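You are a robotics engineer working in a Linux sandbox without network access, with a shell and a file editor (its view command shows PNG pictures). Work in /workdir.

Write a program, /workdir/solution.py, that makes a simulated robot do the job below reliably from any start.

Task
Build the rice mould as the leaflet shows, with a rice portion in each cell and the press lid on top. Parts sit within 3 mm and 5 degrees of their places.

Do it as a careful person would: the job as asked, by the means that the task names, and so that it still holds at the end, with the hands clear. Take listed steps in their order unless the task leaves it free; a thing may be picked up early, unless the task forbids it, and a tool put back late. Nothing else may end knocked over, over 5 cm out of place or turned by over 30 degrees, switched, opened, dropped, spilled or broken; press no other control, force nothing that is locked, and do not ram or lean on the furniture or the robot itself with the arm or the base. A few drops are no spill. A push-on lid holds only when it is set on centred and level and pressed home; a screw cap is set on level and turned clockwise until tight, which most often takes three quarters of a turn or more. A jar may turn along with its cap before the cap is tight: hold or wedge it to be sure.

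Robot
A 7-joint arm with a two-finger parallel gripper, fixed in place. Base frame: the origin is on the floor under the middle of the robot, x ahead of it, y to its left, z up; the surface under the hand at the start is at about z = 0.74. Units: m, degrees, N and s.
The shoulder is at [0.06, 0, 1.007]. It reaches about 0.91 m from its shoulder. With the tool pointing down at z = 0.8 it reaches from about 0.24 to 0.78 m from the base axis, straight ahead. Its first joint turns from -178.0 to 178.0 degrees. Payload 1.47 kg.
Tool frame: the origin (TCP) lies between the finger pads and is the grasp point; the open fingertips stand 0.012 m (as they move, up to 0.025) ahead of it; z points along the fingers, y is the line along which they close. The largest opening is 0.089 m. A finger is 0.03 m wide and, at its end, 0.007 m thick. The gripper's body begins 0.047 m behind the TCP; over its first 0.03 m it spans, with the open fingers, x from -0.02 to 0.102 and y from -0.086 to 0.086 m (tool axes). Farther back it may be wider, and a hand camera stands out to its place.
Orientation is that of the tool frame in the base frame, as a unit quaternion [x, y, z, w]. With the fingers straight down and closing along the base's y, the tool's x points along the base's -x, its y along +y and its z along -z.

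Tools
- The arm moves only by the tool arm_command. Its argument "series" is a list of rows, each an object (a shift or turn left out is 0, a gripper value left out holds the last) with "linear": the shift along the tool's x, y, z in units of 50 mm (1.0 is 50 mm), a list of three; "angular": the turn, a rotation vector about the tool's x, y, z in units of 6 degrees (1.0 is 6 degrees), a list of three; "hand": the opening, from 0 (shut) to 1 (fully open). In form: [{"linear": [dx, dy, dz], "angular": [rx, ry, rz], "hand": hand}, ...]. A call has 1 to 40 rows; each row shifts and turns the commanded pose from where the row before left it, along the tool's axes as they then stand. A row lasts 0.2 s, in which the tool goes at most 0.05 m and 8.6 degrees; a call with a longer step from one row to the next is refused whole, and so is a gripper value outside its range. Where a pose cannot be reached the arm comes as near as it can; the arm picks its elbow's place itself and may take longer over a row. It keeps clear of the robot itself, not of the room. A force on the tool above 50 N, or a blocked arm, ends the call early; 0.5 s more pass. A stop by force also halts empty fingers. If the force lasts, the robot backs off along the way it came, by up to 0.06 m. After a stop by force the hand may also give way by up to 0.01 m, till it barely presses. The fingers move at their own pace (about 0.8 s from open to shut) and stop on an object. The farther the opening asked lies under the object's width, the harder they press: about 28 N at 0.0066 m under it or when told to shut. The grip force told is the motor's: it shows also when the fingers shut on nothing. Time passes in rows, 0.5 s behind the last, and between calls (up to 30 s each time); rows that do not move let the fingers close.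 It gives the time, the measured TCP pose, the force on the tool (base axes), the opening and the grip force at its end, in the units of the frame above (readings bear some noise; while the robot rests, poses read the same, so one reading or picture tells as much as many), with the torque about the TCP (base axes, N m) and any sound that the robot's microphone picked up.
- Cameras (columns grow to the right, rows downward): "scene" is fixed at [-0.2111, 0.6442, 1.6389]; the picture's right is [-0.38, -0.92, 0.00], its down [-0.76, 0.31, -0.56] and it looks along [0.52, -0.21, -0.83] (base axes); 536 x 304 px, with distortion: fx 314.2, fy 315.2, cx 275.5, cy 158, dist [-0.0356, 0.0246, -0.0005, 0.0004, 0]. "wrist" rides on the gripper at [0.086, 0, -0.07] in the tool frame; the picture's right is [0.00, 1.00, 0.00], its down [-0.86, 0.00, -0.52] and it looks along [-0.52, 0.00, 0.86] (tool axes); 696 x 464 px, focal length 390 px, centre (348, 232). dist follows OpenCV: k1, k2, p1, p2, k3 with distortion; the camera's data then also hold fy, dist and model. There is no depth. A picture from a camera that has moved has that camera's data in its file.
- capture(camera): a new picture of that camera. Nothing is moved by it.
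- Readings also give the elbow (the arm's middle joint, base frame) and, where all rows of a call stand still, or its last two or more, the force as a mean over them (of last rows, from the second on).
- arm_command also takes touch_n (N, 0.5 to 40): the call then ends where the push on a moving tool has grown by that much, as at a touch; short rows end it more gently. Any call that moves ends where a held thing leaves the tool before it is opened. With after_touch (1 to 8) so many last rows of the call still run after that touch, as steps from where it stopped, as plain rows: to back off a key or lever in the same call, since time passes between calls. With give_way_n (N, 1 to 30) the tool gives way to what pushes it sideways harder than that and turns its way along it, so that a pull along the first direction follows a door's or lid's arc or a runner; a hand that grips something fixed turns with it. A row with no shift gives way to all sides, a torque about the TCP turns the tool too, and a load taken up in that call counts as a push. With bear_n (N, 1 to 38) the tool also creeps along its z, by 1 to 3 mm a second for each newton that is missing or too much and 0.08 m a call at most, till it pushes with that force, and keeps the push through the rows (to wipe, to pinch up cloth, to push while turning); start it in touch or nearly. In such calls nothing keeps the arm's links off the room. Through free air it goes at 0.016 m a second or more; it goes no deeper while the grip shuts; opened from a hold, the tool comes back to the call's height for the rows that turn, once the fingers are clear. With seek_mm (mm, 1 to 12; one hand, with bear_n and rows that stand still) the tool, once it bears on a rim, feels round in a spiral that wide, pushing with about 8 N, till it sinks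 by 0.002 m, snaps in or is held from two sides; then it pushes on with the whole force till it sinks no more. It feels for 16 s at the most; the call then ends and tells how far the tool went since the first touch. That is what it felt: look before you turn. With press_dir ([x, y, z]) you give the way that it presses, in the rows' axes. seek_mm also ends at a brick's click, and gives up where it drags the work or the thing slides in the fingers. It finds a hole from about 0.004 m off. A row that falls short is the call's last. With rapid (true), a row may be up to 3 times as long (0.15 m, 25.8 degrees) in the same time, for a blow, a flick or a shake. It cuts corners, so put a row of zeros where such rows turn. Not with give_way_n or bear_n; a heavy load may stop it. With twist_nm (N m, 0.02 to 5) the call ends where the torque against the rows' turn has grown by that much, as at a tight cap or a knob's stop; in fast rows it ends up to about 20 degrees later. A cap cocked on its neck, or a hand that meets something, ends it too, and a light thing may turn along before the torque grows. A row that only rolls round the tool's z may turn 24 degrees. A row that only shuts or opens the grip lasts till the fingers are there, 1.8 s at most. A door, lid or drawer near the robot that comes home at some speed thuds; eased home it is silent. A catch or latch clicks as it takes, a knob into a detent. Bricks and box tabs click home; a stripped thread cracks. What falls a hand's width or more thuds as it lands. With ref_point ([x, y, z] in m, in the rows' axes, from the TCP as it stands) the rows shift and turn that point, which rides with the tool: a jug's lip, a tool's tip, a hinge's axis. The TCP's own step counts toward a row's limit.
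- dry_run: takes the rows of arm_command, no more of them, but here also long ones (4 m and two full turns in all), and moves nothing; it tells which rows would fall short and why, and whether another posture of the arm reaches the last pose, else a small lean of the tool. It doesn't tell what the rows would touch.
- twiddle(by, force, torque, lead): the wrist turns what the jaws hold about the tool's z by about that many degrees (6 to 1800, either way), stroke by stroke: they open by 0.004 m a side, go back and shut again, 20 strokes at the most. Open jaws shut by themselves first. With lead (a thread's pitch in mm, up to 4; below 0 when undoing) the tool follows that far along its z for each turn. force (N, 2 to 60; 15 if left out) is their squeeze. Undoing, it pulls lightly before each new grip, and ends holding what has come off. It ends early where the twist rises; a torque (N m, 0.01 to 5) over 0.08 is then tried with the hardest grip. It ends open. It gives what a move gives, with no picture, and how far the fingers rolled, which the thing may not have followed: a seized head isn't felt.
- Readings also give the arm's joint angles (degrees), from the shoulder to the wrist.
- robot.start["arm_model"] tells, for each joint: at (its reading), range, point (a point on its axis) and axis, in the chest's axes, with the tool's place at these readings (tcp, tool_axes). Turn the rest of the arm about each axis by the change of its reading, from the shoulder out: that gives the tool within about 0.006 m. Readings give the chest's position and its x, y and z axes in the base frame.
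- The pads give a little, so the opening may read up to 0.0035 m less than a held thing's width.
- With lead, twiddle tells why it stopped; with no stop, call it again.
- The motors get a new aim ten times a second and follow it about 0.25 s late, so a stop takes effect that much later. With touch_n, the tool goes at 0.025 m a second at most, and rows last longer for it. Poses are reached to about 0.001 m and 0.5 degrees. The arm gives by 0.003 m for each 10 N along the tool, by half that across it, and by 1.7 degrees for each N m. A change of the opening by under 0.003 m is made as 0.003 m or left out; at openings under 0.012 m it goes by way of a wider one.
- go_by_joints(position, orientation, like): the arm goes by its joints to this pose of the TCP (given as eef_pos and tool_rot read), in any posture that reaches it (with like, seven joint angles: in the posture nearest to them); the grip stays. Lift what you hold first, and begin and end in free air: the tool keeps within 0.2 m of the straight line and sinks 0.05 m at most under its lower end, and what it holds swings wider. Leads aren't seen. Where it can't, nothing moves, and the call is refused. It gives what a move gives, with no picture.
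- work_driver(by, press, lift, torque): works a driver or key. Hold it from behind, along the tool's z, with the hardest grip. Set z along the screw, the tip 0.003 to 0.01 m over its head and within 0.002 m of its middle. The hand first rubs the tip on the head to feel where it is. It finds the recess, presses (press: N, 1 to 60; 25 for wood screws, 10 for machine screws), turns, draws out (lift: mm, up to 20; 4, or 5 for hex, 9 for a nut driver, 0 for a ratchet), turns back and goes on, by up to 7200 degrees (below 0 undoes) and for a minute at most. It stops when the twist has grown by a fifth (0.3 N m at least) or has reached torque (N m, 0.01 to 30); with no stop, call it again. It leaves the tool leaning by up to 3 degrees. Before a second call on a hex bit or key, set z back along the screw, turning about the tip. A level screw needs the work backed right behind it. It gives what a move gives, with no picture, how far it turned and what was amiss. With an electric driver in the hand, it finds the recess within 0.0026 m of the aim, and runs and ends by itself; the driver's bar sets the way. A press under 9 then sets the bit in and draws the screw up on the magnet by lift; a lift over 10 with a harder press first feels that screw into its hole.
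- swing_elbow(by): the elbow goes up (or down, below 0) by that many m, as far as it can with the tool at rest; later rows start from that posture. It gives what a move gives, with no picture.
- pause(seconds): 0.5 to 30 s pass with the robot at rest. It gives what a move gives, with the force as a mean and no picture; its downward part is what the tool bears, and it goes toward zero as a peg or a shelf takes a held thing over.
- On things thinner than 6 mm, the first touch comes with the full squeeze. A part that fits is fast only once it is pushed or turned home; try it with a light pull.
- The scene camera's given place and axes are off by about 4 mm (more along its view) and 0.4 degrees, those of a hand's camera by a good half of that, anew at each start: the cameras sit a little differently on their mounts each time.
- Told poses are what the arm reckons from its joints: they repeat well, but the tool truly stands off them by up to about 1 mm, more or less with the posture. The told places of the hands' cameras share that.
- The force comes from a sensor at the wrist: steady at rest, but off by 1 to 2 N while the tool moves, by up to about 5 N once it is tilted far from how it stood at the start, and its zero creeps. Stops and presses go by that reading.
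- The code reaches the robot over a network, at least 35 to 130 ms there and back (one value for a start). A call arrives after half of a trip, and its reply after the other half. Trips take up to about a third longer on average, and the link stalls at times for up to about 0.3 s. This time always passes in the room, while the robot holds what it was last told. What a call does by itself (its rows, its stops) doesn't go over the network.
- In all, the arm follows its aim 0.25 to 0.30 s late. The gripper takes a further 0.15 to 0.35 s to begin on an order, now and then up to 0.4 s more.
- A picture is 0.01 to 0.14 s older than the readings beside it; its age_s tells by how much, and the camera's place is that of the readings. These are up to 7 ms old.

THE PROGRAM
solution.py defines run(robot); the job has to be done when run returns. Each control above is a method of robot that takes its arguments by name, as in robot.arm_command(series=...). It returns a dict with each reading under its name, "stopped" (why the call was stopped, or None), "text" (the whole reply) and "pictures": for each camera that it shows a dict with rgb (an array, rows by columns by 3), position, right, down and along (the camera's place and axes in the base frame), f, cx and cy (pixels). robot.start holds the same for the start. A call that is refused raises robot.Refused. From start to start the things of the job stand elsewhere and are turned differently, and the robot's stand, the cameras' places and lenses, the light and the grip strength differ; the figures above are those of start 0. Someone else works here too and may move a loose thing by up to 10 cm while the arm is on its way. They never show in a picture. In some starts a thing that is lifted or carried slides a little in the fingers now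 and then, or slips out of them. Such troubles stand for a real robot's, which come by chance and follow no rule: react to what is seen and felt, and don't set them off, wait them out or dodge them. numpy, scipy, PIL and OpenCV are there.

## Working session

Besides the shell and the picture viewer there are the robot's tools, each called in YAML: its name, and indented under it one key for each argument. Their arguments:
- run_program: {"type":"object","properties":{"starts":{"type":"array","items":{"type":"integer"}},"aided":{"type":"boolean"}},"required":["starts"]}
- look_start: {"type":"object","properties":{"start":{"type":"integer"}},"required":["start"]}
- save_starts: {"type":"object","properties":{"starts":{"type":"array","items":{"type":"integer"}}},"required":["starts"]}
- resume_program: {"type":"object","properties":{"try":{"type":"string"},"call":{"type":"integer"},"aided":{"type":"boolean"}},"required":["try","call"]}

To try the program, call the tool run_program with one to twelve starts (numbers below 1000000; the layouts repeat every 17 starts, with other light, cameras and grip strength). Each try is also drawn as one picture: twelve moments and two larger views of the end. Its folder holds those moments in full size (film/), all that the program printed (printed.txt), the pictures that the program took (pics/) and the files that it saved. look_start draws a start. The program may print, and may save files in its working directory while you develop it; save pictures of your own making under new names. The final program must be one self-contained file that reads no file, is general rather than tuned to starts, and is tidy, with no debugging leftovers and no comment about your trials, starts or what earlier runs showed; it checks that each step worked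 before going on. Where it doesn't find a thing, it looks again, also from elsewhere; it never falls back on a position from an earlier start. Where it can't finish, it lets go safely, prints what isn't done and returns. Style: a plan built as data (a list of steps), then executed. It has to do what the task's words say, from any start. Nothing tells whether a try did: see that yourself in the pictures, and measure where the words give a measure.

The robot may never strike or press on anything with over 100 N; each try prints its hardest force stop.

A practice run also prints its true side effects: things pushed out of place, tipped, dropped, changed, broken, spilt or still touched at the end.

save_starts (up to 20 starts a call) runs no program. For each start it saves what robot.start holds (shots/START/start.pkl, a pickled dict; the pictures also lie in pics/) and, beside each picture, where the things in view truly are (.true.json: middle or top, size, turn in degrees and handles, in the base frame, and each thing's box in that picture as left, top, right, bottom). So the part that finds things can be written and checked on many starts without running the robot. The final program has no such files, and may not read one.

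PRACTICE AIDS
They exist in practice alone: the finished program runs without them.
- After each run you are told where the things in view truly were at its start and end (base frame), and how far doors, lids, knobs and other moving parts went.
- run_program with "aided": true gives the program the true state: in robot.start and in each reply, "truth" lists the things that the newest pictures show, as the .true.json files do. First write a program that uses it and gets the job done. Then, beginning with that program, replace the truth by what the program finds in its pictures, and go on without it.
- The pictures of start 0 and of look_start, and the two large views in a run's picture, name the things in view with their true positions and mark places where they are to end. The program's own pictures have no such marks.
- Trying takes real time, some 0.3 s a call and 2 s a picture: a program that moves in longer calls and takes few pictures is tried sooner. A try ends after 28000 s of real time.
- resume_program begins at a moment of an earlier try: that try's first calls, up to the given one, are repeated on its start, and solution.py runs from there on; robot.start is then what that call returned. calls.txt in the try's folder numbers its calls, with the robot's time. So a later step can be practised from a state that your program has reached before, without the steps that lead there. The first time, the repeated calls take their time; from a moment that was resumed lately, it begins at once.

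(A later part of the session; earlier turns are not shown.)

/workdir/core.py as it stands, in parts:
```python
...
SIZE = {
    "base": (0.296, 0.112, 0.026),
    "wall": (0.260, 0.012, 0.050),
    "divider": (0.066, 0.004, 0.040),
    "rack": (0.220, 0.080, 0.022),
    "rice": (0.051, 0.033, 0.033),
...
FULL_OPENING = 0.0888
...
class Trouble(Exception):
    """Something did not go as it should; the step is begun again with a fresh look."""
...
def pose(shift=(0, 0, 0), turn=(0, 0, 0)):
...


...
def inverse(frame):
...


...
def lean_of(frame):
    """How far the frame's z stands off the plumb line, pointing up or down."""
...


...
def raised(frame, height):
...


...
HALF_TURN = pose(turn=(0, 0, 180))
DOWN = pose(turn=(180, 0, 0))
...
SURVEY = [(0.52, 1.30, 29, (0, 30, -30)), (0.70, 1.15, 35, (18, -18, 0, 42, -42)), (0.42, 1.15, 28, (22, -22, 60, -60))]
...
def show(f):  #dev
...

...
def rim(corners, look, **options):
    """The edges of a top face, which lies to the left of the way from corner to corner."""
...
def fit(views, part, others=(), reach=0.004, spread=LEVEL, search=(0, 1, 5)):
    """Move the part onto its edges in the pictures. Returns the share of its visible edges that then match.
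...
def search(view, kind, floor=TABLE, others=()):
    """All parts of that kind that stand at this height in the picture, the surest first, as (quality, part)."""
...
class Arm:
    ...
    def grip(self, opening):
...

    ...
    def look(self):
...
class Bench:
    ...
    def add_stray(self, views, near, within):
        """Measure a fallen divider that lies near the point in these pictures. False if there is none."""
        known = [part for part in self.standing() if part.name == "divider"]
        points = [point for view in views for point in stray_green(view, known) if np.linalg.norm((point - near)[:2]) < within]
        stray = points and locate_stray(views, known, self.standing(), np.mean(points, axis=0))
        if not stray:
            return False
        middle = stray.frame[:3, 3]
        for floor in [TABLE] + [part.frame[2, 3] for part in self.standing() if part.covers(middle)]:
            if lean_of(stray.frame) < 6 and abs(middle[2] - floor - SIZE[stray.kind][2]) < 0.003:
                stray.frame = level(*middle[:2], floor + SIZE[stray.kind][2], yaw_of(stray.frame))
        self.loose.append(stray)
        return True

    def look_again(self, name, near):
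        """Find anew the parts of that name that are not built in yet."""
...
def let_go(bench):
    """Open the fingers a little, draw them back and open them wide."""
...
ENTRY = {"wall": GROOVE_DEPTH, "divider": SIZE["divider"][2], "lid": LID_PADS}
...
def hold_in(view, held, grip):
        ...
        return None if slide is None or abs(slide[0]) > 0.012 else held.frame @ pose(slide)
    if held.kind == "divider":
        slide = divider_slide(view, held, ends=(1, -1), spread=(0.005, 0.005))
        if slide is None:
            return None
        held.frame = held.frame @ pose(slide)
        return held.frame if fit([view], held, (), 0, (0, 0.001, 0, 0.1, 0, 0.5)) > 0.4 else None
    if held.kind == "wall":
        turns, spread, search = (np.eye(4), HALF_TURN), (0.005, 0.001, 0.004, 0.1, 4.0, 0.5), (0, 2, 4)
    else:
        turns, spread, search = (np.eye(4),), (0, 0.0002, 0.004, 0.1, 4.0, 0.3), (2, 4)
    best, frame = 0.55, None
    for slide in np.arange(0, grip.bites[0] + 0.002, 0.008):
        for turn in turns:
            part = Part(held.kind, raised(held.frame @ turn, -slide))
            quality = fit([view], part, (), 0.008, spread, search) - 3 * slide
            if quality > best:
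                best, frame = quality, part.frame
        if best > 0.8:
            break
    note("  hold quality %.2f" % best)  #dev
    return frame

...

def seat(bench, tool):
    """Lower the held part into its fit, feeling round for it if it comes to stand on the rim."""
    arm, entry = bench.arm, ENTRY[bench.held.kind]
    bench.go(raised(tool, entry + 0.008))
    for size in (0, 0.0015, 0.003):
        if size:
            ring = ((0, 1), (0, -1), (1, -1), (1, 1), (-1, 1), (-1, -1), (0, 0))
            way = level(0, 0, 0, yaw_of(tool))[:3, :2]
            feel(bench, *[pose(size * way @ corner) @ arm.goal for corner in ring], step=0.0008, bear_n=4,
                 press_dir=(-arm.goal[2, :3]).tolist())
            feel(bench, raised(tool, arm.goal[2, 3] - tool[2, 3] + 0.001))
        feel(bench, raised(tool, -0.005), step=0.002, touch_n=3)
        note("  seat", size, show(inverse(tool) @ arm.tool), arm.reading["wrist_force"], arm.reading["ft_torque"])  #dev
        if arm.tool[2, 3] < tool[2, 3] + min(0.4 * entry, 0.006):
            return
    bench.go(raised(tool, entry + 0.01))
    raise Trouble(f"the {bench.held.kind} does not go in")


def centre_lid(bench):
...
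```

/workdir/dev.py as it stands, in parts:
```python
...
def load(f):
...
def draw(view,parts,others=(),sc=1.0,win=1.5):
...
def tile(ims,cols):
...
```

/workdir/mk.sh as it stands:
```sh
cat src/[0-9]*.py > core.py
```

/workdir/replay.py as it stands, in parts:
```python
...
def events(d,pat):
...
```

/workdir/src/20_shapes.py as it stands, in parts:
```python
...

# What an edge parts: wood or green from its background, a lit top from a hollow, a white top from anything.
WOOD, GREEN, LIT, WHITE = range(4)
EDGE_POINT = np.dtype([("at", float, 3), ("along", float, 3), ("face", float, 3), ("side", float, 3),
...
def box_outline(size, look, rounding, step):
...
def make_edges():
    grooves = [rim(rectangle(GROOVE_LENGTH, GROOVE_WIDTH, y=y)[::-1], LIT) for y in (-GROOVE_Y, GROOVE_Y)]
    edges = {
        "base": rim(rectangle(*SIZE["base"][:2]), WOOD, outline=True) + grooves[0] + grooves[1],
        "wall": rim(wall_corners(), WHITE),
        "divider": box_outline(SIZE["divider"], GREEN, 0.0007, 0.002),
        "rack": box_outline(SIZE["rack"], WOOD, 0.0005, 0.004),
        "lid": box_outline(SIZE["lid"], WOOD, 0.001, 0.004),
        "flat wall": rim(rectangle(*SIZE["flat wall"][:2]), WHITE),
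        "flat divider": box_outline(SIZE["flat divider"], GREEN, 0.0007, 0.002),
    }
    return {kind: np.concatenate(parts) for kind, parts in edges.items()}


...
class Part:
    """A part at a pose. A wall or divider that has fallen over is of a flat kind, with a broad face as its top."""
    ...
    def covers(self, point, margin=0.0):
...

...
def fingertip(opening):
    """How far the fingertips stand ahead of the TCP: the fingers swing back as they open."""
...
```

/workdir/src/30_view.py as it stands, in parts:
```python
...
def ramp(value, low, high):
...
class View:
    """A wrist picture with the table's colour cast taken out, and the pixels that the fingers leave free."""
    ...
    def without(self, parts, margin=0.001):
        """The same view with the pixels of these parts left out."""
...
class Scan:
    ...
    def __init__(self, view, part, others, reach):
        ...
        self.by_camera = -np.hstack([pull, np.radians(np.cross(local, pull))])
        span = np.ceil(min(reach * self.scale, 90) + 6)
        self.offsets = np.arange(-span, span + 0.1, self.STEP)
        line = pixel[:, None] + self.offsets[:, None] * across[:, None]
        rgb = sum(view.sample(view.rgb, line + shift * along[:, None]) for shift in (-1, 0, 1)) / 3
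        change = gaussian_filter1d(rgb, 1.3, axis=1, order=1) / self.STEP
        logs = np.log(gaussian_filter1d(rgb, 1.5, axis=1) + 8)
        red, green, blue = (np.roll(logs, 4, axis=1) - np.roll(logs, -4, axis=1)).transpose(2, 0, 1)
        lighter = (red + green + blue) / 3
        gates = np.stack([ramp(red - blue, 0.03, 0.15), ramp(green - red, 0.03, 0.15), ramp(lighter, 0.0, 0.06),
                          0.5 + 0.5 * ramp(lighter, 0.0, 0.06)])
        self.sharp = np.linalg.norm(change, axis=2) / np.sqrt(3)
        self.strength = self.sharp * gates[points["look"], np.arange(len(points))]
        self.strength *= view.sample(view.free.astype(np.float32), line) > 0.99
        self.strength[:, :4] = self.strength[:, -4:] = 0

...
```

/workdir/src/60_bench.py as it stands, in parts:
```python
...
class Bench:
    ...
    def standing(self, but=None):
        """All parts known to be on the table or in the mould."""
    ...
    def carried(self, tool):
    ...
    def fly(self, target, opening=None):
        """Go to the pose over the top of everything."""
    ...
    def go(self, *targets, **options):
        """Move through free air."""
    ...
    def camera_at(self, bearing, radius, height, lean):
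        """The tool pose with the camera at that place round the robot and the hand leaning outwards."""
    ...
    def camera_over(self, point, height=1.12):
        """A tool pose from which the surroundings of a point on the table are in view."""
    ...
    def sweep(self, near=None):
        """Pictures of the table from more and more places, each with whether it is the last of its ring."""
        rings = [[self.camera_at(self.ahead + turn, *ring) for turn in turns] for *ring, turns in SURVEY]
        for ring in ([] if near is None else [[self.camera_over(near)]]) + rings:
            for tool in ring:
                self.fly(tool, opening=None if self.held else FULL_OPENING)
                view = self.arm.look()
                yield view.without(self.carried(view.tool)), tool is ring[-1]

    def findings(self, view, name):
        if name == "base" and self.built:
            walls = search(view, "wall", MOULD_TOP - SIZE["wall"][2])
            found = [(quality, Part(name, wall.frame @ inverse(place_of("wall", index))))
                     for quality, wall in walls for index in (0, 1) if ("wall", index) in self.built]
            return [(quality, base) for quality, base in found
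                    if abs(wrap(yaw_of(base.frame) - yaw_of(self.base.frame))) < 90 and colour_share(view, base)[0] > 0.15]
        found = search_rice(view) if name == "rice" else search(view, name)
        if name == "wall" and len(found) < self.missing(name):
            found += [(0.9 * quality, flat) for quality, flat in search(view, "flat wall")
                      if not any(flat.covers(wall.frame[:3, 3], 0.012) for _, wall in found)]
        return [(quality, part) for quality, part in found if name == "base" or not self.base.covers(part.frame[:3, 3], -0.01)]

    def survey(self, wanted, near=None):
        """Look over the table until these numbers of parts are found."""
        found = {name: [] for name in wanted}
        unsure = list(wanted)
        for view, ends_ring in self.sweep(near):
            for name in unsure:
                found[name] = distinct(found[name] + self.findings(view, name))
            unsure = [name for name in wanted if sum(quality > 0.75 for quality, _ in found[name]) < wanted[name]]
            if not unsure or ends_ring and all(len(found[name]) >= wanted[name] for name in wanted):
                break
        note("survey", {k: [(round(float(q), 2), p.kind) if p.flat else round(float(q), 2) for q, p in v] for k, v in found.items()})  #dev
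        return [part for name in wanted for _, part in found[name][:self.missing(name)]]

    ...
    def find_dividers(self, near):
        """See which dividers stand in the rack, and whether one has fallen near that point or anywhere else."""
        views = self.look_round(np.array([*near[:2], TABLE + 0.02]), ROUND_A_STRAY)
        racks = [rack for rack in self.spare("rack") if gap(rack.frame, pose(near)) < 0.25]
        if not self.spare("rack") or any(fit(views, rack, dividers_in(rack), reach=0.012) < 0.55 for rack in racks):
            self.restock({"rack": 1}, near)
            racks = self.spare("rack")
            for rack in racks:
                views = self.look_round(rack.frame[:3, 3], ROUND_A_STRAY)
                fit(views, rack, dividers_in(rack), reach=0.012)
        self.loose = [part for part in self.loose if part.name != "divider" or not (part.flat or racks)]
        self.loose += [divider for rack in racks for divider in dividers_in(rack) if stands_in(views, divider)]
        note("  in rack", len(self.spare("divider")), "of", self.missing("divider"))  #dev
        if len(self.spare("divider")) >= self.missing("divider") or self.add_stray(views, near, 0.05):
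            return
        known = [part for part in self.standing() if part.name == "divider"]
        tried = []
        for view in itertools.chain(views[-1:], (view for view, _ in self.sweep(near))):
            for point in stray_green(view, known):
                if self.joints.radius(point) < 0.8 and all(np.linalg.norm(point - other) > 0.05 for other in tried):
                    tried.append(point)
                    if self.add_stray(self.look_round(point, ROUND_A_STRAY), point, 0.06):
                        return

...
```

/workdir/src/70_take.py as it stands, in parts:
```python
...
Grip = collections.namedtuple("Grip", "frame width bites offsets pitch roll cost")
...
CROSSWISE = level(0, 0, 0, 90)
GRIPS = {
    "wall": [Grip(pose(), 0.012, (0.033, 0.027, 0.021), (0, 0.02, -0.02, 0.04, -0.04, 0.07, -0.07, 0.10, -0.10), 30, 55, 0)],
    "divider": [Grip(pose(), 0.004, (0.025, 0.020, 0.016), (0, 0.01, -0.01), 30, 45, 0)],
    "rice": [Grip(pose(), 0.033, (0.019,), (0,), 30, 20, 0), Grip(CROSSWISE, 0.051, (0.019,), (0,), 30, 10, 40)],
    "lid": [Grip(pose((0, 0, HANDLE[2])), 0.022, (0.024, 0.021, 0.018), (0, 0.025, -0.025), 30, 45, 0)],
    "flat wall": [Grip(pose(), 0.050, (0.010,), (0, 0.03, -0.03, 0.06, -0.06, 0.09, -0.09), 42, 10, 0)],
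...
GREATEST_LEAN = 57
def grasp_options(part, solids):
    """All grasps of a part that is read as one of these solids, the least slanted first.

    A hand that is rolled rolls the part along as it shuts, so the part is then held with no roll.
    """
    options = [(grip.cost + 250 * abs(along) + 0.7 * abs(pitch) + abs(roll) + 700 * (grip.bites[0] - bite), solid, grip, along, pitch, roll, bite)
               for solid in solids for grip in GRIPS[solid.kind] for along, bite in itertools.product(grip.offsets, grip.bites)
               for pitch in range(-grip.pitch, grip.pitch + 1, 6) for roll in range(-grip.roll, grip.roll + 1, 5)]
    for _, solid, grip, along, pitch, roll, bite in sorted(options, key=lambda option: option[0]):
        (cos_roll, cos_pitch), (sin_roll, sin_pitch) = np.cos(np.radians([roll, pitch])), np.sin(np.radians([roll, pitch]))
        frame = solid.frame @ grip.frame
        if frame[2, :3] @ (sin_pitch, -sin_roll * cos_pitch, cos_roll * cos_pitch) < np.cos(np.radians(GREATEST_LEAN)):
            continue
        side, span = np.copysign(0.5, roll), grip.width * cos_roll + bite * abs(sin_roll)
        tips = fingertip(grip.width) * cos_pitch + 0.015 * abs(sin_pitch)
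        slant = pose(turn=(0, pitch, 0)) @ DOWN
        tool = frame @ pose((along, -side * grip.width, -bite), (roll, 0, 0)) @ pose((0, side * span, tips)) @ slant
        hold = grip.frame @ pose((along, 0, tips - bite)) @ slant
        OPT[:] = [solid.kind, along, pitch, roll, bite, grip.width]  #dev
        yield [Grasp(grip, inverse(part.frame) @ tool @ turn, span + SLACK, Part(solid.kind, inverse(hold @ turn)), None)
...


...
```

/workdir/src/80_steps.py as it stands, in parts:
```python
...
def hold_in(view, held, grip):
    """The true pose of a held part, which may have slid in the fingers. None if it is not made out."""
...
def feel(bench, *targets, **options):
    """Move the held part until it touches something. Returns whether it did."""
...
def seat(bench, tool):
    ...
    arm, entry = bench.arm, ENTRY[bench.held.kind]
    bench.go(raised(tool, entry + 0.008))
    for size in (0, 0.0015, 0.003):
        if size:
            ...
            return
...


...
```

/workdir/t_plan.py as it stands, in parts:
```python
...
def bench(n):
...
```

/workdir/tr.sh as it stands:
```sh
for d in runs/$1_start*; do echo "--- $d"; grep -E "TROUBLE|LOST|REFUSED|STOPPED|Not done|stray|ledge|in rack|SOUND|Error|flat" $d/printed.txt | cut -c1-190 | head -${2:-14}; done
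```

```bash
cd /workdir && python3 - <<'E'
import re
def sub(p,a,b):
    s=open(p).read(); assert s.count(a)==1,(p,a,s.count(a)); open(p,'w').write(s.replace(a,b))
sub('src/20_shapes.py','''# What an edge parts: wood or green from its background, a lit top from a hollow, a white top from anything.
WOOD, GREEN, LIT, WHITE = range(4)''','''# What an edge parts: wood or green from the table, a lit top from a hollow, a white or a brown top from anything.
WOOD, GREEN, LIT, WHITE, BROWN = range(5)''')
sub('src/20_shapes.py','box_outline(SIZE["lid"], WOOD,','box_outline(SIZE["lid"], BROWN,')
sub('src/30_view.py','''        lighter = (red + green + blue) / 3
        gates = np.stack([ramp(red - blue, 0.03, 0.15), ramp(green - red, 0.03, 0.15), ramp(lighter, 0.0, 0.06),
                          0.5 + 0.5 * ramp(lighter, 0.0, 0.06)])
''','''        browner, lighter = ramp(red - blue, 0.03, 0.15), ramp((red + green + blue) / 3, 0.0, 0.06)
        gates = np.stack([browner, ramp(green - red, 0.03, 0.15), lighter, (1 + lighter) / 2, (1 + browner) / 2])
''')
# grasp model
sub('src/70_take.py','''    A hand that is rolled rolls the part along as it shuts, so the part is then held with no roll.
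''','''    A hand that is rolled rolls the part along as it lifts, so the part is then held with no roll, but less deep.
''')
sub('src/70_take.py','''        if frame[2, :3] @ (sin_pitch, -sin_roll * cos_pitch, cos_roll * cos_pitch) < np.cos(np.radians(GREATEST_LEAN)):
            continue
''','''        kept = bite * cos_roll - grip.width * abs(sin_roll)
        if kept < 0.003 or frame[2, :3] @ (sin_pitch, -sin_roll * cos_pitch, cos_roll * cos_pitch) < np.cos(np.radians(GREATEST_LEAN)):
            continue
''')
sub('src/70_take.py','pose((along, 0, tips - bite))','pose((along, 0, tips - kept))')
sub('src/70_take.py','(0.019,), (0,), 30, 20, 0), Grip(CROSSWISE, 0.051, (0.019,), (0,), 30, 10, 40)]','(0.019,), (0,), 30, 5, 0), Grip(CROSSWISE, 0.051, (0.019,), (0,), 36, 5, 40)]')
# survey
sub('src/60_bench.py','''        """Pictures of the table from more and more places, each with whether it is the last of its ring."""
        rings = [[self.camera_at(self.ahead + turn, *ring) for turn in turns] for *ring, turns in SURVEY]
        for ring in ([] if near is None else [[self.camera_over(near)]]) + rings:
            for tool in ring:
                self.fly(tool, opening=None if self.held else FULL_OPENING)
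                view = self.arm.look()
                yield view.without(self.carried(view.tool)), tool is ring[-1]
''','''        """Pictures of the table from more and more places, the first one from over the point near."""
        tools = [self.camera_at(self.ahead + turn, *ring) for *ring, turns in SURVEY for turn in turns]
        for tool in ([] if near is None else [self.camera_over(near)]) + tools:
            self.fly(tool, opening=None if self.held else FULL_OPENING)
            view = self.arm.look()
            yield view.without(self.carried(view.tool))
''')
sub('src/60_bench.py','for view, ends_ring in self.sweep(near):','for view in self.sweep(near):')
sub('src/60_bench.py','if not unsure or ends_ring and all(len(found[name]) >= wanted[name] for name in wanted):','if not unsure:')
sub('src/60_bench.py','itertools.chain(views[-1:], (view for view, _ in self.sweep(near)))','itertools.chain(views[-1:], self.sweep(near))')
sub('src/60_bench.py','''            found += [(0.9 * quality, flat) for quality, flat in search(view, "flat wall")
                      if not any(flat.covers(wall.frame[:3, 3], 0.012) for _, wall in found)]
        return [(quality, part) for quality, part in found if name == "base" or not self.base.covers(part.frame[:3, 3], -0.01)]
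''','''            found += [(0.9 * quality, flat) for quality, flat in search(view, "flat wall")
                      if quality > 0.85 and not any(flat.covers(wall.frame[:3, 3], 0.012) for _, wall in found)]
        boards = [part for part in self.standing() if part.kind in ("base", "rack") and part.kind != name]
        return [(quality, part) for quality, part in found if not any(board.covers(part.frame[:3, 3], -0.01) for board in boards)]
''')
sub('src/80_steps.py','''    bench.go(raised(tool, entry + 0.008))
    for size''','''    feel(bench, raised(tool, entry + 0.004), step=0.005, touch_n=3)
    for size''')
E
sh mk.sh; cat > t_lid.py <<'E'
import numpy as np,cv2,core as C,dev,replay,glob,re
C.note=lambda *a: Q.append(a[0][-4:])
for d in sorted(glob.glob('runs/01[456]_start*')):
  for l,p,cor,g in replay.events(d,r'inhand 0.022'):
    Q=[]; v=C.View(dev.load(p),cor,0.022)
    try: along,pitch,roll,bite=map(float,g[3:7])
    except Exception as e: print(g); continue
    t=replay.T(l)
    if t is None: continue
    tips=C.fingertip(.022)*np.cos(np.radians(pitch))+.015*abs(np.sin(np.radians(pitch))); kept=bite*np.cos(np.radians(roll))-.022*abs(np.sin(np.radians(roll)))
    out=[]
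    for turn in (np.eye(4),C.HALF_TURN):
        f=v.tool@C.inverse(C.GRIPS['lid'][0].frame@C.pose((along,0,tips-kept))@C.pose(turn=(0,pitch,0))@C.DOWN@turn)
        out.append((C.lean_of(f),f))
    f=min(out,key=lambda o:o[0])[1]
    r=C.hold_in(v,C.Part('lid',f),C.GRIPS['lid'][0])
    print(d[5:],pitch,roll,Q,None if r is None else C.show(C.inverse(f)@r),'true dz %.1f tilt %.0f'%(t[2]+(bite-kept)*1000,t[4]))
E
OMP_NUM_THREADS=1 python3 t_lid.py
```

```text
014_start20 0.0 0.0 ['0.55'] None true dz -0.2 tilt 0
014_start25 0.0 0.0 ['0.55'] None true dz -0.2 tilt 0
014_start30 0.0 0.0 ['0.55'] None true dz 0.8 tilt 0
015_start32 -6.0 0.0 ['1.00'] [0.01 0.01 -5.72 | 0.00 -0.47 0.09] true dz -6.0 tilt 0
015_start33 0.0 -5.0 ['1.00'] [-0.02 0.07 -4.21 | 0.00 0.29 -0.07] true dz -4.0 tilt 0
015_start35 0.0 0.0 ['1.00'] [-0.00 0.23 0.94 | 0.02 0.26 -0.25] true dz 0.9 tilt 0
016_start36 0.0 0.0 ['1.00'] [0.00 -0.34 -0.51 | -0.02 -0.20 0.07] true dz -0.3 tilt 0
016_start37 0.0 0.0 ['0.93'] [-0.04 -0.18 -0.76 | -0.01 0.00 -0.01] true dz -0.1 tilt 0
016_start38 0.0 0.0 ['0.98'] [-0.00 0.33 -0.18 | 0.03 0.18 -0.12] true dz 0.2 tilt 0
016_start39 0.0 0.0 ['1.00'] [-0.00 -0.13 1.08 | -0.01 0.17 0.14] true dz 1.0 tilt 0
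016_start41 -6.0 -5.0 ['0.98'] [-0.00 -0.02 2.21 | -0.00 0.28 0.22] true dz 1.8 tilt 1
016_start42 0.0 0.0 ['1.00'] [-0.00 0.21 -0.13 | 0.02 0.25 0.06] true dz -0.2 tilt 0
016_start43 0.0 -25.0 ['0.55'] None true dz -0.0 tilt 1
016_start43 0.0 -25.0 ['0.55'] None true dz -0.0 tilt 1
016_start43 0.0 -25.0 ['0.55'] None true dz 0.4 tilt 1
016_start43 0.0 -25.0 ['0.55'] None true dz 0.4 tilt 1
016_start43 0.0 -25.0 ['0.55'] None true dz 0.4 tilt 2
016_start43 0.0 -25.0 ['0.55'] None true dz 0.4 tilt 2
016_start43 0.0 -30.0 ['0.55'] None true dz 1.1 tilt 5
016_start44 0.0 -15.0 ['0.96'] [-0.01 0.49 2.97 | 0.03 -0.55 0.16] true dz 3.4 tilt 1
016_start46 0.0 0.0 ['1.00'] [-0.00 -0.01 -0.20 | -0.00 0.23 -0.10] true dz -0.7 tilt 0
016_start47 0.0 0.0 ['1.00'] [-0.00 -0.04 -0.17 | -0.00 0.09 -0.01] true dz -0.1 tilt 0
```

```bash
cd /workdir && cat > t_lid2.py <<'E'
import numpy as np,cv2,core as C,dev,replay,glob,re
ims=[]
for l,p,cor,g in list(replay.events('runs/016_start43',r'inhand 0.022'))[::2]:
    v=C.View(dev.load(p),cor,0.022); along,pitch,roll,bite=map(float,g[3:7])
    tips=C.fingertip(.022); kept=bite*np.cos(np.radians(roll))-.022*abs(np.sin(np.radians(roll)))
    f=v.tool@C.inverse(C.GRIPS['lid'][0].frame@C.pose((along,0,tips-kept))@C.DOWN)
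    for spread,search in (((0, 0.0002, 0.004, 0.1, 4.0, 0.3), (2, 4)),((0,0.002,0.004,2,4,1),(1,2,4))):
        a=C.Part('lid',f); q=C.fit([v],a,(),0.008,spread,search); print(q,C.show(C.inverse(f)@a.frame))
        ims.append(dev.draw(v,[a]))
cv2.imwrite('v/a.png',dev.tile([ims[0],ims[1],ims[6],ims[7]],2))
E
python3 t_lid2.py
```

```text
0.5478060338799391 [-0.01 -0.24 -2.27 | -0.02 -1.87 -0.59]
0.9263463352776263 [-0.03 -2.53 4.02 | 0.04 0.04 0.07]
0.5324951402425527 [-0.04 -0.25 -2.46 | -0.02 -1.76 -0.61]
0.9259259259259259 [-0.01 -2.33 3.33 | -0.03 -0.16 -0.04]
0.5079365079365079 [-0.03 -0.07 -4.08 | 0.00 1.38 0.33]
0.8767751427810841 [-0.01 -2.42 1.65 | -0.55 -0.89 0.06]
0.2871887189044466 [-0.02 0.00 -8.60 | 0.00 3.11 0.02]
0.8469598661844427 [-0.00 -4.33 1.80 | -0.02 -0.51 0.13]
```

View /workdir/v/a.png

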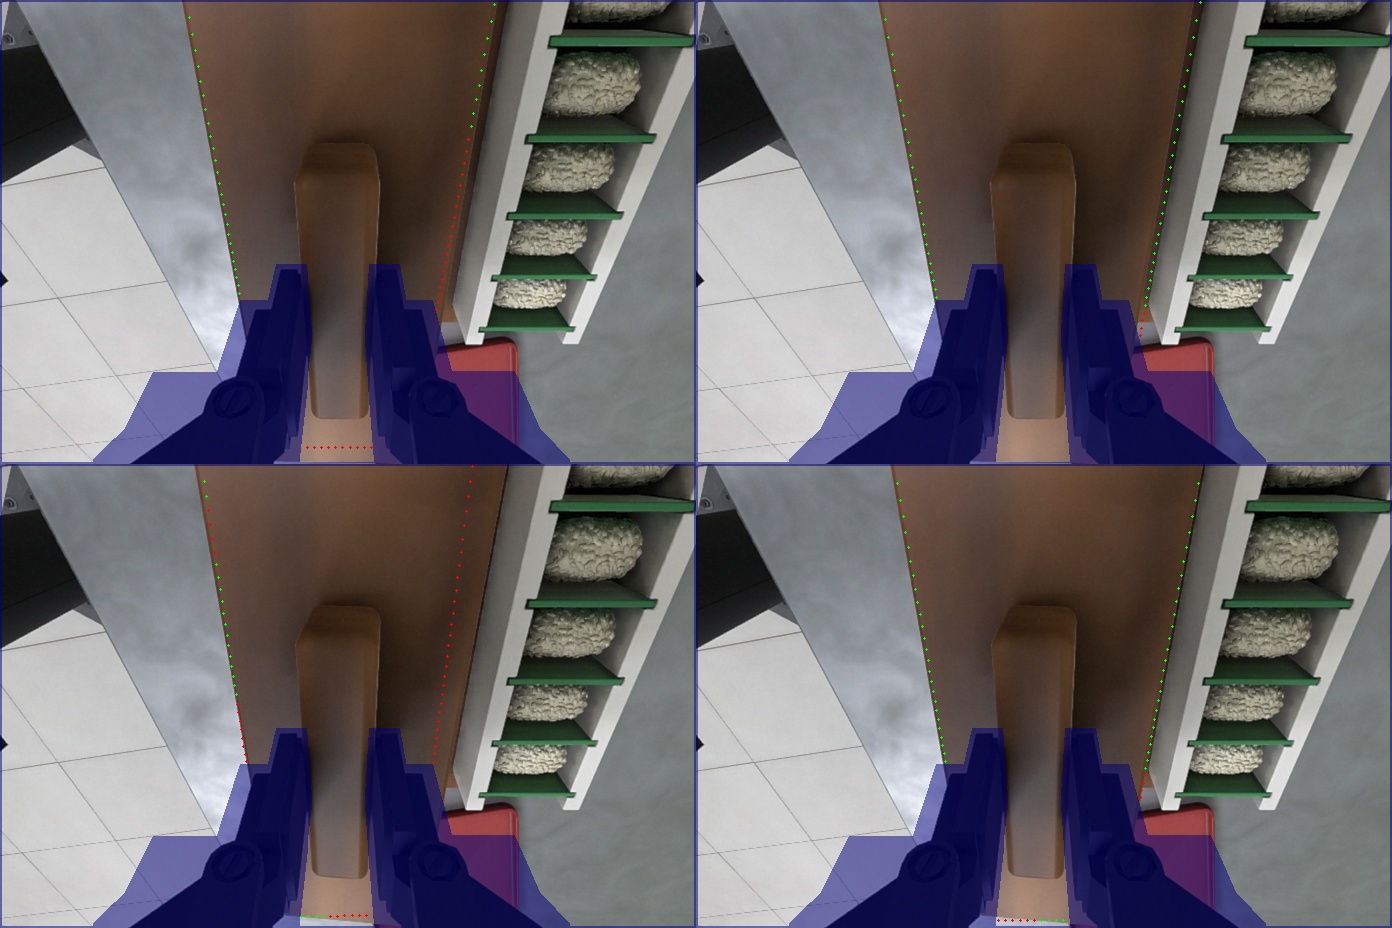

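```bash
cd /workdir && cat > ed.py <<'E'
def sub(p,a,b):
    s=open(p).read(); assert s.count(a)==1,(p,a,s.count(a)); open(p,'w').write(s.replace(a,b))
E
python3 - <<'E'
from ed import sub
sub('src/80_steps.py','''        turns, spread, search = (np.eye(4), HALF_TURN), (0.005, 0.001, 0.004, 0.1, 4.0, 0.5), (0, 2, 4)
    else:
        turns, spread, search = (np.eye(4),), (0, 0.0002, 0.004, 0.1, 4.0, 0.3), (2, 4)
    best, frame = 0.55, None
''','''        turns, spread, search = (np.eye(4), HALF_TURN), (0.005, 0.001, 0.004, 0.1, 4.0, 0.5), (0, 2, 4)
        best, frame = 0.55, None
    else:
        # The lid's edges may not show against the base; it then goes by its grasp and by touch.
        turns, spread, search = (np.eye(4),), (0, 0.0002, 0.004, 0.1, 4.0, 0.3), (2, 4)
        best, frame = 0.7, held.frame
''')
sub('src/80_steps.py','''    """Lower the held part into its fit, feeling round for it if it comes to stand on the rim."""''','''    """Lower the held part into its fit, feeling round for it if it stands on the rim. Returns whether it went in."""''')
sub('src/80_steps.py','''            return
    bench.go(raised(tool, entry + 0.01))
    raise Trouble(f"the {bench.held.kind} does not go in")
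''','''            return True
    return False
''')
sub('src/80_steps.py','''    else:
        seat(bench, tool)
    let_go(bench)
''','''    elif not seat(bench, tool):
        bench.go(raised(arm.goal, ENTRY[kind] + 0.01))
        raise Trouble(f"the {kind} does not go in")
    let_go(bench)
''')
E
sh mk.sh; cp core.py solution.py; cat x_res.py; OMP_NUM_THREADS=1 python3 t_plan.py
```

```text
def resumed(robot):
    D={'arm_model': {'at': [88.77, -49.48, -44.65, 119.89, -32.75, 98.32, -129.22], 'range': [[-175.0, 175.0], [-116.0, 118.0], [-175.0, 175.0], [-3.0, 181.0], [-175.0, 175.0], [-95.0, 178.0], [-175.0, 175.0]], 'point': [[0.06, 0.0, 0.0], [0.06, 0.0, 0.0], [0.0552, -0.2227, 0.1904], [0.0926, -0.1992, 0.2188], [0.3334, 0.0294, 0.333], [0.3334, 0.0294, 0.333], [0.3816, 0.0882, 0.236]], 'axis': [[0.0, 0.0, 1.0], [-0.9998, 0.0215, 0.0], [-0.0164, -0.76, 0.6498], [-0.7014, 0.4719, 0.5343], [0.626, 0.7663, 0.145], [-0.7743, 0.6328, -0.0012], [0.0011, -0.0005, -1.0]], 'slides': [False, False, False, False, False, False, False], 'tcp': [0.3818, 0.0882, 0.0862], 'tool_axes': [[-1.0, 0.0006, -0.0011], [0.0006, 1.0, -0.0005], [0.0011, -0.0005, -1.0]]}, 'chest position': [0.0001, -0.0001, 1.007], 'scene': {'position': [0.1182, 0.7287, 1.5335], 'along': [0.3243, -0.6075, -0.7251]}}
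    r=dict(robot.pause(seconds=0.5)); r.update(D); r['pictures']={'wrist':robot.capture(camera='wrist')['pictures']['wrist'],'scene':D['scene']}
    class R:
        start=r
        def __getattr__(s,k): return getattr(robot,k)
    return R()
0 0.4s wall r 0.762 0 12 5 0.033; rice r 0.724 0 -6 0 0.019; rice r 0.734 0 0 -5 0.019;
1 0.4s 
2 0.5s wall r 0.783 0 6 15 0.033;
3 0.4s wall r 0.738 0 12 0 0.033;
4 0.4s wall r 0.722 0 6 0 0.033;
5 0.5s 
6 0.7s wall r 0.772 0 0 -15 0.033; wall r 0.869 0.07 30 10 0.033; lid r 0.729 0 0 5 0.024;
7 0.4s lid r 0.746 0 -6 -5 0.024;
8 0.5s 
9 0.7s wall r 0.806 0 -30 -5 0.033; wall r 0.863 0 6 40 0.033; lid r 0.803 0 0 20 0.021;
10 0.5s wall r 0.724 0 6 0 0.033; rice r 0.742 0 -12 0 0.019; rice r 0.757 0 -18 0 0.019; lid r 0.766 0 0 15 0.024;
11 0.4s rice r 0.747 0 -12 0 0.019;
12 0.4s 
13 0.5s wall r 0.785 0 0 20 0.033;
14 0.4s 
15 0.5s wall r 0.798 0 6 20 0.033; lid r 0.719 0 -6 0 0.024;
16 0.4s lid r 0.724 0 6 0 0.024;
```

run_program:
  starts: [40,43,48,60]
  aided: true

```text
start 40: the program ran to its end; ended at 674 s after 339 calls; force stops 0; side effects: none; picture: runs/017_start40/film.png
truly, at the start (base frame, m): mould base middle [0.534, 0.026, 0.753], turned -22.0 degrees; slotted wall middle [0.853, 0.356, 0.765], turned -112.0 degrees; slotted wall middle [0.735, 0.375, 0.765], turned 89.0 degrees; divider middle [0.602, 0.425, 0.772], turned -127.0 degrees; divider middle [0.58, 0.396, 0.772], turned -127.0 degrees; divider middle [0.559, 0.367, 0.772], turned -127.0 degrees; divider middle [0.538, 0.338, 0.772], turned -127.0 degrees; divider middle [0.516, 0.309, 0.772], turned -127.0 degrees; divider middle [0.495, 0.28, 0.772], turned -127.0 degrees; rice portion middle [0.667, -0.174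, 0.76], turned -110.0 degrees; rice portion middle [0.642, -0.24, 0.76], turned -110.0 degrees; rice portion middle [0.618, -0.305, 0.76], turned -110.0 degrees; rice portion middle [0.731, -0.235, 0.76], turned -110.0 degrees; rice portion middle [0.707, -0.301, 0.76], turned -110.0 degrees; press lid middle [0.785, 0.081, 0.764], turned -82.0 degrees; red tray middle [0.681, -0.254, 0.745], turned -110.0 degrees
truly, at the end (base frame, m): mould base middle [0.534, 0.026, 0.753], turned -22.0 degrees; slotted wall middle [0.545, 0.021, 0.791], turned -22.0 degrees; slotted wall middle [0.547, 0.059, 0.781], turned -22.0 degrees; divider middle [0.602, 0.425, 0.772], turned -127.0 degrees; divider middle [0.58, 0.396, 0.772], turned -127.0 degrees; divider middle [0.559, 0.367, 0.772], turned -127.0 degrees; divider middle [0.538, 0.338, 0.772], turned -127.0 degrees; divider middle [0.516, 0.309, 0.772], turned -127.0 degrees; divider middle [0.495, 0.28, 0.772], turned -127.0 degrees; rice portion middle [0.667, -0.174, 0.76], turned -110.0 degrees; rice portion middle [0.642, -0.24, 0.76], turned -110.0 degrees; rice portion middle [0.618, -0.305, 0.76], turned -110.0 degrees; rice portion middle [0.731, -0.235, 0.76], turned -110.0 degrees; rice portion middle [0.707, -0.301, 0.76], turned -110.0 degrees; press lid middle [0.785, 0.081, 0.764], turned -82.0 degrees

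start 43: the program ran to its end; ended at 487 s after 333 calls; force stops 0; side effects: none; picture: runs/017_start43/film.png
truly, at the start (base frame, m): mould base middle [0.671, -0.049, 0.753], turned -100.0 degrees; slotted wall middle [0.893, 0.226, 0.765], turned -88.0 degrees; slotted wall middle [0.811, 0.294, 0.765], turned 68.0 degrees; divider middle [0.662, 0.341, 0.772], turned -96.0 degrees; divider middle [0.659, 0.305, 0.772], turned -96.0 degrees; divider middle [0.655, 0.269, 0.772], turned -96.0 degrees; divider middle [0.651, 0.234, 0.772], turned -96.0 degrees; divider middle [0.647, 0.198, 0.772], turned -96.0 degrees; divider middle [0.644, 0.162, 0.772], turned -96.0 degrees; rice portion middle [0.545, -0.293, 0.76], turned -87.0 degrees; rice portion middle [0.548, -0.363, 0.76], turned -87.0 degrees; rice portion middle [0.552, -0.433, 0.76], turned -87.0 degrees; rice portion middle [0.628, -0.324, 0.76], turned -87.0 degrees; rice portion middle [0.632, -0.394, 0.76], turned -87.0 degrees; press lid middle [0.86, -0.074, 0.764], turned -95.0 degrees; divider rack middle [0.653, 0.251, 0.751], turned -96.0 degrees
truly, at the end (base frame, m): mould base middle [0.671, -0.049, 0.753], turned -100.0 degrees; slotted wall middle [0.705, -0.056, 0.781], turned -100.0 degrees; slotted wall middle [0.637, -0.043, 0.781], turned 80.0 degrees; press lid middle [0.671, -0.05, 0.824], turned 80.0 degrees; divider rack middle [0.653, 0.251, 0.751], turned -96.0 degrees; red tray middle [0.589, -0.361, 0.745], turned -87.0 degrees; mould leaflet middle [1.071, -0.155, 0.873], turned -87.0 degrees

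start 48: the program ran to its end; ended at 448 s after 313 calls; force stops 0; side effects: none; picture: runs/017_start48/film.png
truly, at the start (base frame, m): mould base middle [0.6, -0.054, 0.753], turned -79.0 degrees; slotted wall middle [0.741, 0.18, 0.765], turned -98.0 degrees; slotted wall middle [0.636, 0.293, 0.765], turned 86.0 degrees; divider middle [0.538, 0.347, 0.772], turned -87.0 degrees; divider middle [0.54, 0.311, 0.772], turned -87.0 degrees; divider middle [0.542, 0.275, 0.772], turned -87.0 degrees; divider middle [0.544, 0.239, 0.772], turned -87.0 degrees; divider middle [0.546, 0.203, 0.772], turned -87.0 degrees; divider middle [0.548, 0.167, 0.772], turned -87.0 degrees; rice portion middle [0.551, -0.314, 0.76], turned -93.0 degrees; rice portion middle [0.548, -0.384, 0.76], turned -93.0 degrees; rice portion middle [0.631, -0.353, 0.76], turned -93.0 degrees; rice portion middle [0.628, -0.422, 0.76], turned -93.0 degrees; press lid middle [0.758, -0.096, 0.764], turned -93.0 degrees; divider rack middle [0.543, 0.257, 0.751], turned -87.0 degrees
truly, at the end (base frame, m): mould base middle [0.6, -0.054, 0.753], turned -79.0 degrees; slotted wall middle [0.566, -0.061, 0.781], turned 101.0 degrees; slotted wall middle [0.634, -0.047, 0.781], turned -79.0 degrees; divider middle [0.577, 0.059, 0.786], turned -79.0 degrees; press lid middle [0.6, -0.054, 0.824], turned -78.0 degrees; mould leaflet middle [0.975, -0.021, 0.873], turned -96.0 degrees; divider rack middle [0.543, 0.256, 0.751], turned -87.0 degrees; red tray middle [0.589, -0.386, 0.745], turned -93.0 degrees

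start 60: the program ran to its end; ended at 582 s after 377 calls; force stops 0; side effects: none; picture: runs/017_start60/film.png
truly, at the start (base frame, m): mould base middle [0.671, -0.049, 0.753], turned -100.0 degrees; slotted wall middle [0.893, 0.226, 0.765], turned -88.0 degrees; slotted wall middle [0.811, 0.294, 0.765], turned 68.0 degrees; divider middle [0.662, 0.341, 0.772], turned -96.0 degrees; divider middle [0.659, 0.305, 0.772], turned -96.0 degrees; divider middle [0.655, 0.269, 0.772], turned -96.0 degrees; divider middle [0.651, 0.234, 0.772], turned -96.0 degrees; divider middle [0.647, 0.198, 0.772], turned -96.0 degrees; divider middle [0.644, 0.162, 0.772], turned -96.0 degrees; rice portion middle [0.545, -0.293, 0.76], turned -87.0 degrees; rice portion middle [0.548, -0.363, 0.76], turned -87.0 degrees; rice portion middle [0.552, -0.433, 0.76], turned -87.0 degrees; rice portion middle [0.628, -0.324, 0.76], turned -87.0 degrees; rice portion middle [0.632, -0.394, 0.76], turned -87.0 degrees; press lid middle [0.86, -0.074, 0.764], turned -95.0 degrees; red tray middle [0.589, -0.361, 0.745], turned -87.0 degrees
truly, at the end (base frame, m): mould base middle [0.671, -0.049, 0.753], turned -100.0 degrees; slotted wall middle [0.705, -0.056, 0.781], turned -100.0 degrees; slotted wall middle [0.637, -0.043, 0.781], turned 80.0 degrees; divider middle [0.651, -0.162, 0.786], turned -100.0 degrees; press lid middle [0.672, -0.049, 0.824], turned 80.0 degrees; divider rack middle [0.653, 0.25, 0.751], turned -96.0 degrees; red tray middle [0.589, -0.361, 0.745], turned -87.0 degrees; mould leaflet middle [1.071, -0.155, 0.873], turned -87.0 degrees
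```

```bash
cd /workdir && sh tr.sh 017 6; sed -n 4,50p runs/017_start40/printed.txt | cut -c1-170; grep -c "check rice" runs/017_start48/printed.txt; grep -A16 "== press lid" runs/017_start{43,60}/printed.txt | cut -d- -f2- | cut -c1-130
```

```text
--- runs/017_start40
 132.8 TROUBLE the wall does not go in
 162.6 TROUBLE the wall does not go in
 265.2 SWING REFUSED
 276.2 TROUBLE the wall is not where it was
 358.6 SWING REFUSED
 370.6 TROUBLE no wall can be found and taken
--- runs/017_start43
 107.6 SWING REFUSED
--- runs/017_start48
--- runs/017_start60
  77.1 STOPPED stopped in row 4: the held thing left the tool; the commanded pose is now the measured one [0.7886, 0.2851, 0.8844] 0.0
  77.1 TROUBLE a move was stopped: stopped in row 4: the held thing left the tool; th
  77.1 LOST wall [788.49 284.71 887.06 | -4.37 -2.95 68.54]
 139.3 SWING REFUSED
 465.6 SWING STOPPED [0.6537, -0.0882, 0.8742] []
 465.6 TROUBLE a move was stopped: the held thing left the tool; the commanded pose i
  21.4 == find the parts
  49.9 survey {'wall': [1.0, 0.83], 'rack': [0.91], 'rice': [0.95, 0.95, 0.88, 0.87, 0.63], 'lid': [1.0]}
  49.9 == wall 1
  49.9 grasp wall r 0.772 0 0 -15 0.033 0.012
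  57.7   confirm 0.99 1 [0.08 0.58 0.00 | 0.00 0.00 -0.01] T(-0.6 -0.9 0.0 yaw 0 tilt 0)
  64.0   grip 0.012 27.6 [0.0, 0.6, 1.2] [0.31 0.07 -0.61 | -0.03 0.36 0.23]
  71.6   inhand 0.012 27.9 T(-1.6 0.4 1.6 yaw 0 tilt 0)
  71.6   hold quality 1.00
  71.6   held [-0.31 0.03 2.14 | -0.00 0.49 -0.09] T(-1.0 0.4 -0.5 yaw 0 tilt 0)
  71.6   track [0.99] [-0.01 0.12 0.00 | 0.00 0.00 -0.08]
  74.7   inhand 0.012 28.2 T(-0.3 0.1 -0.5 yaw 0 tilt 0)
  74.7   hold quality 1.00
  74.7   held [0.01 0.00 0.01 | 0.00 -0.03 -0.01] T(-0.3 0.1 -0.5 yaw 0 tilt 0)
  74.7   track [0.97] [0.00 0.26 0.00 | 0.00 0.00 -0.04]
  78.3   seat 0 [0.28 -0.51 -0.80 | -0.02 0.01 0.03] [0.2, 0.3, 0.0] [-0.09, -0.13, 0.01]
  82.6   check 1.00 [0.38 0.54 0.61 | 0.00 0.09 -0.00]
  82.6   placed T(-0.6 0.6 0.0 yaw 0 tilt 0)
  82.6 == wall 2
  82.6 grasp wall r 0.868 0.07 30 10 0.033 0.012
  89.2   confirm 0.98 2 [-0.50 1.06 0.00 | 0.00 0.00 -0.01] T(-0.0 0.0 0.0 yaw -0 tilt 0)
  95.1   grip 0.012 28.3 [-0.4, 0.9, 1.5] [-0.41 0.80 0.00 | -0.03 -0.21 -0.08]
 106.9   inhand 0.012 27.8 T(0.2 0.1 1.6 yaw -1 tilt 0)
 106.9   hold quality 0.80
 106.9   held [-7.21 0.59 0.87 | 0.00 0.02 -0.10] T(7.4 -0.4 0.7 yaw -0 tilt 0)
 106.9   track [0.99] [0.00 0.28 0.00 | 0.00 0.00 -0.01] [-0.23 -0.21 0.00 | 0.00 0.00 -0.08]
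 110.0   inhand 0.012 27.7 T(7.7 -0.9 0.7 yaw 0 tilt 0)
 110.0   hold quality 0.85
 110.0   held [-0.30 -0.06 0.12 | -0.00 0.08 -0.03] T(8.0 -0.9 0.6 yaw 0 tilt 0)
 110.0   track [0.94] [-0.00 -0.37 0.00 | 0.00 0.00 0.14] [-0.32 -1.10 0.00 | 0.00 0.00 0.36]
 112.7   seat 0 [-4.46 0.47 -6.89 | -0.10 0.04 -0.21] [-0.2, -0.2, -0.9] [0.02, 0.14, -0.04]
 119.9   seat 0.0015 [-3.44 -0.11 -5.28 | -0.02 -0.34 -0.10] [0.0, 0.2, -0.2] [-0.02, -0.07, 0.02]
 132.0   seat 0.003 [-1.57 0.55 -6.25 | 0.14 0.25 0.07] [-2.5, -2.5, 0.9] [-0.28, -0.27, -0.06]
wall 2: the wall does not go in
 132.8 TROUBLE the wall does not go in
 135.6   inhand 0.012 27.8 T(8.5 -0.3 -0.8 yaw -0 tilt 2)
 135.6   hold quality 0.76
 135.6   held [0.67 0.16 -1.42 | 0.00 -2.11 -0.12] T(6.9 -0.4 0.4 yaw -0 tilt 2)
 135.6   track [0.99] [-0.00 -0.16 0.00 | 0.00 0.00 -0.00] [0.13 -0.38 0.00 | 0.00 0.00 -0.16]
 139.4   inhand 0.012 28.1 T(6.4 -1.3 0.7 yaw 0 tilt 0)
 139.4   hold quality 0.74
 139.4   held [-5.43 0.03 -0.24 | 0.00 0.29 0.01] T(12.0 -1.3 1.0 yaw 0 tilt 0)
 139.4   track [0.95] [-0.00 -0.15 0.00 | 0.00 0.00 0.05] [-0.08 -0.37 0.00 | 0.00 0.00 0.21]
 142.4   seat 0 [-5.46 0.22 -7.00 | 0.07 -0.12 -0.11] [-0.9, -0.4, 1.0] [-0.08, -0.09, -0.15]
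 149.6   seat 0.0015 [-3.40 0.03 -5.57 | 0.10 -0.12 -0.00] [0.0, 0.4, 0.1] [-0.05, 0.0, -0.05]
 161.8   seat 0.003 [-2.31 0.34 -5.89 | 0.19 -0.00 -0.17] [-1.2, -2.6, 1.9] [-0.02, 0.11, -0.25]
wall 2: the wall does not go in
 162.6 TROUBLE the wall does not go in
5
runs/017_start43/printed.txt: 427.6 == press lid
 427.6 grasp lid r 0.809 0 0 -25 0.021 0.022
 433.4   confirm 0.93 2 [3.95 4.07 0.00 | 0.00 0.00 -0.18] T(0.3 1.4 0.0 yaw -0 tilt 0)
 438.8   grip 0.0272 23.4 [-2.7, 0.0, 3.8] [-0.29 -0.43 -1.75 | -0.24 -0.14 -0.05]
 447.7   inhand 0.022 23.8 T(-0.4 -0.3 0.5 yaw -0 tilt 1)
 447.7   hold quality 0.70
 447.7   held [0.00 0.00 0.00 | 0.00 0.00 -0.00] T(-0.4 -0.3 0.5 yaw -0 tilt 1)
 447.7   track [1. 1. 1.] [0.09 -0.45 0.00 | 0.00 0.00 -0.06] [0.23 -0.09 0.00 | 0.00 0.00 -0.12] [-0.06 -0.80 0.00 | 0.00 0.00 0.
 455.1   seat 0 [-0.10 0.43 0.75 | 0.01 0.16 -0.02] [-0.8, 0.2, -2.1] [0.03, -0.11, 0.0]
 462.1   centre [ 0.0026 -0.0031]
 472.6   centre [ 0.009  -0.0069]
 485.9   check 1.00 [0.19 1.10 -0.51 | -0.21 -0.11 0.04]
 485.9   placed T(-0.5 1.5 0.0 yaw 1 tilt 0)
END                                                                                                                               
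-
runs/017_start60/printed.txt: 515.4 == press lid
 515.4 grasp lid r 0.804 0 0 -20 0.021 0.022
 523.6   confirm 0.92 2 [-1.05 0.47 0.00 | 0.00 0.00 -0.08] T(0.0 -0.1 0.0 yaw -1 tilt 0)
 530.2   grip 0.0248 27.5 [-1.6, 0.4, 4.0] [-0.55 -1.76 -4.73 | -0.20 -0.02 0.05]
 541.6   inhand 0.022 27.5 T(-2.0 -0.7 0.1 yaw 0 tilt 1)
 541.6   hold quality 0.94
 541.6   held [0.00 0.10 0.69 | 0.01 0.11 0.22] T(-2.0 -0.8 -0.6 yaw 0 tilt 1)
 541.6   track [1. 1. 1.] [0.62 0.24 0.00 | 0.00 0.00 0.01] [0.43 0.68 0.00 | 0.00 0.00 -0.01] [0.81 -0.20 0.00 | 0.00 0.00 0.03]
 549.3   seat 0 [-0.36 -0.03 -1.10 | 0.15 0.10 0.04] [0.1, -0.1, -1.5] [0.06, -0.02, -0.01]
 556.2   centre [ 0.0017 -0.0041]
 566.9   centre [ 0.0076 -0.0083]
 580.6   check 1.00 [-0.06 -0.38 -0.67 | -0.24 0.07 -0.03]
 580.6   placed T(0.4 -0.3 0.0 yaw 0 tilt 0)
END                                                                                                                               
```

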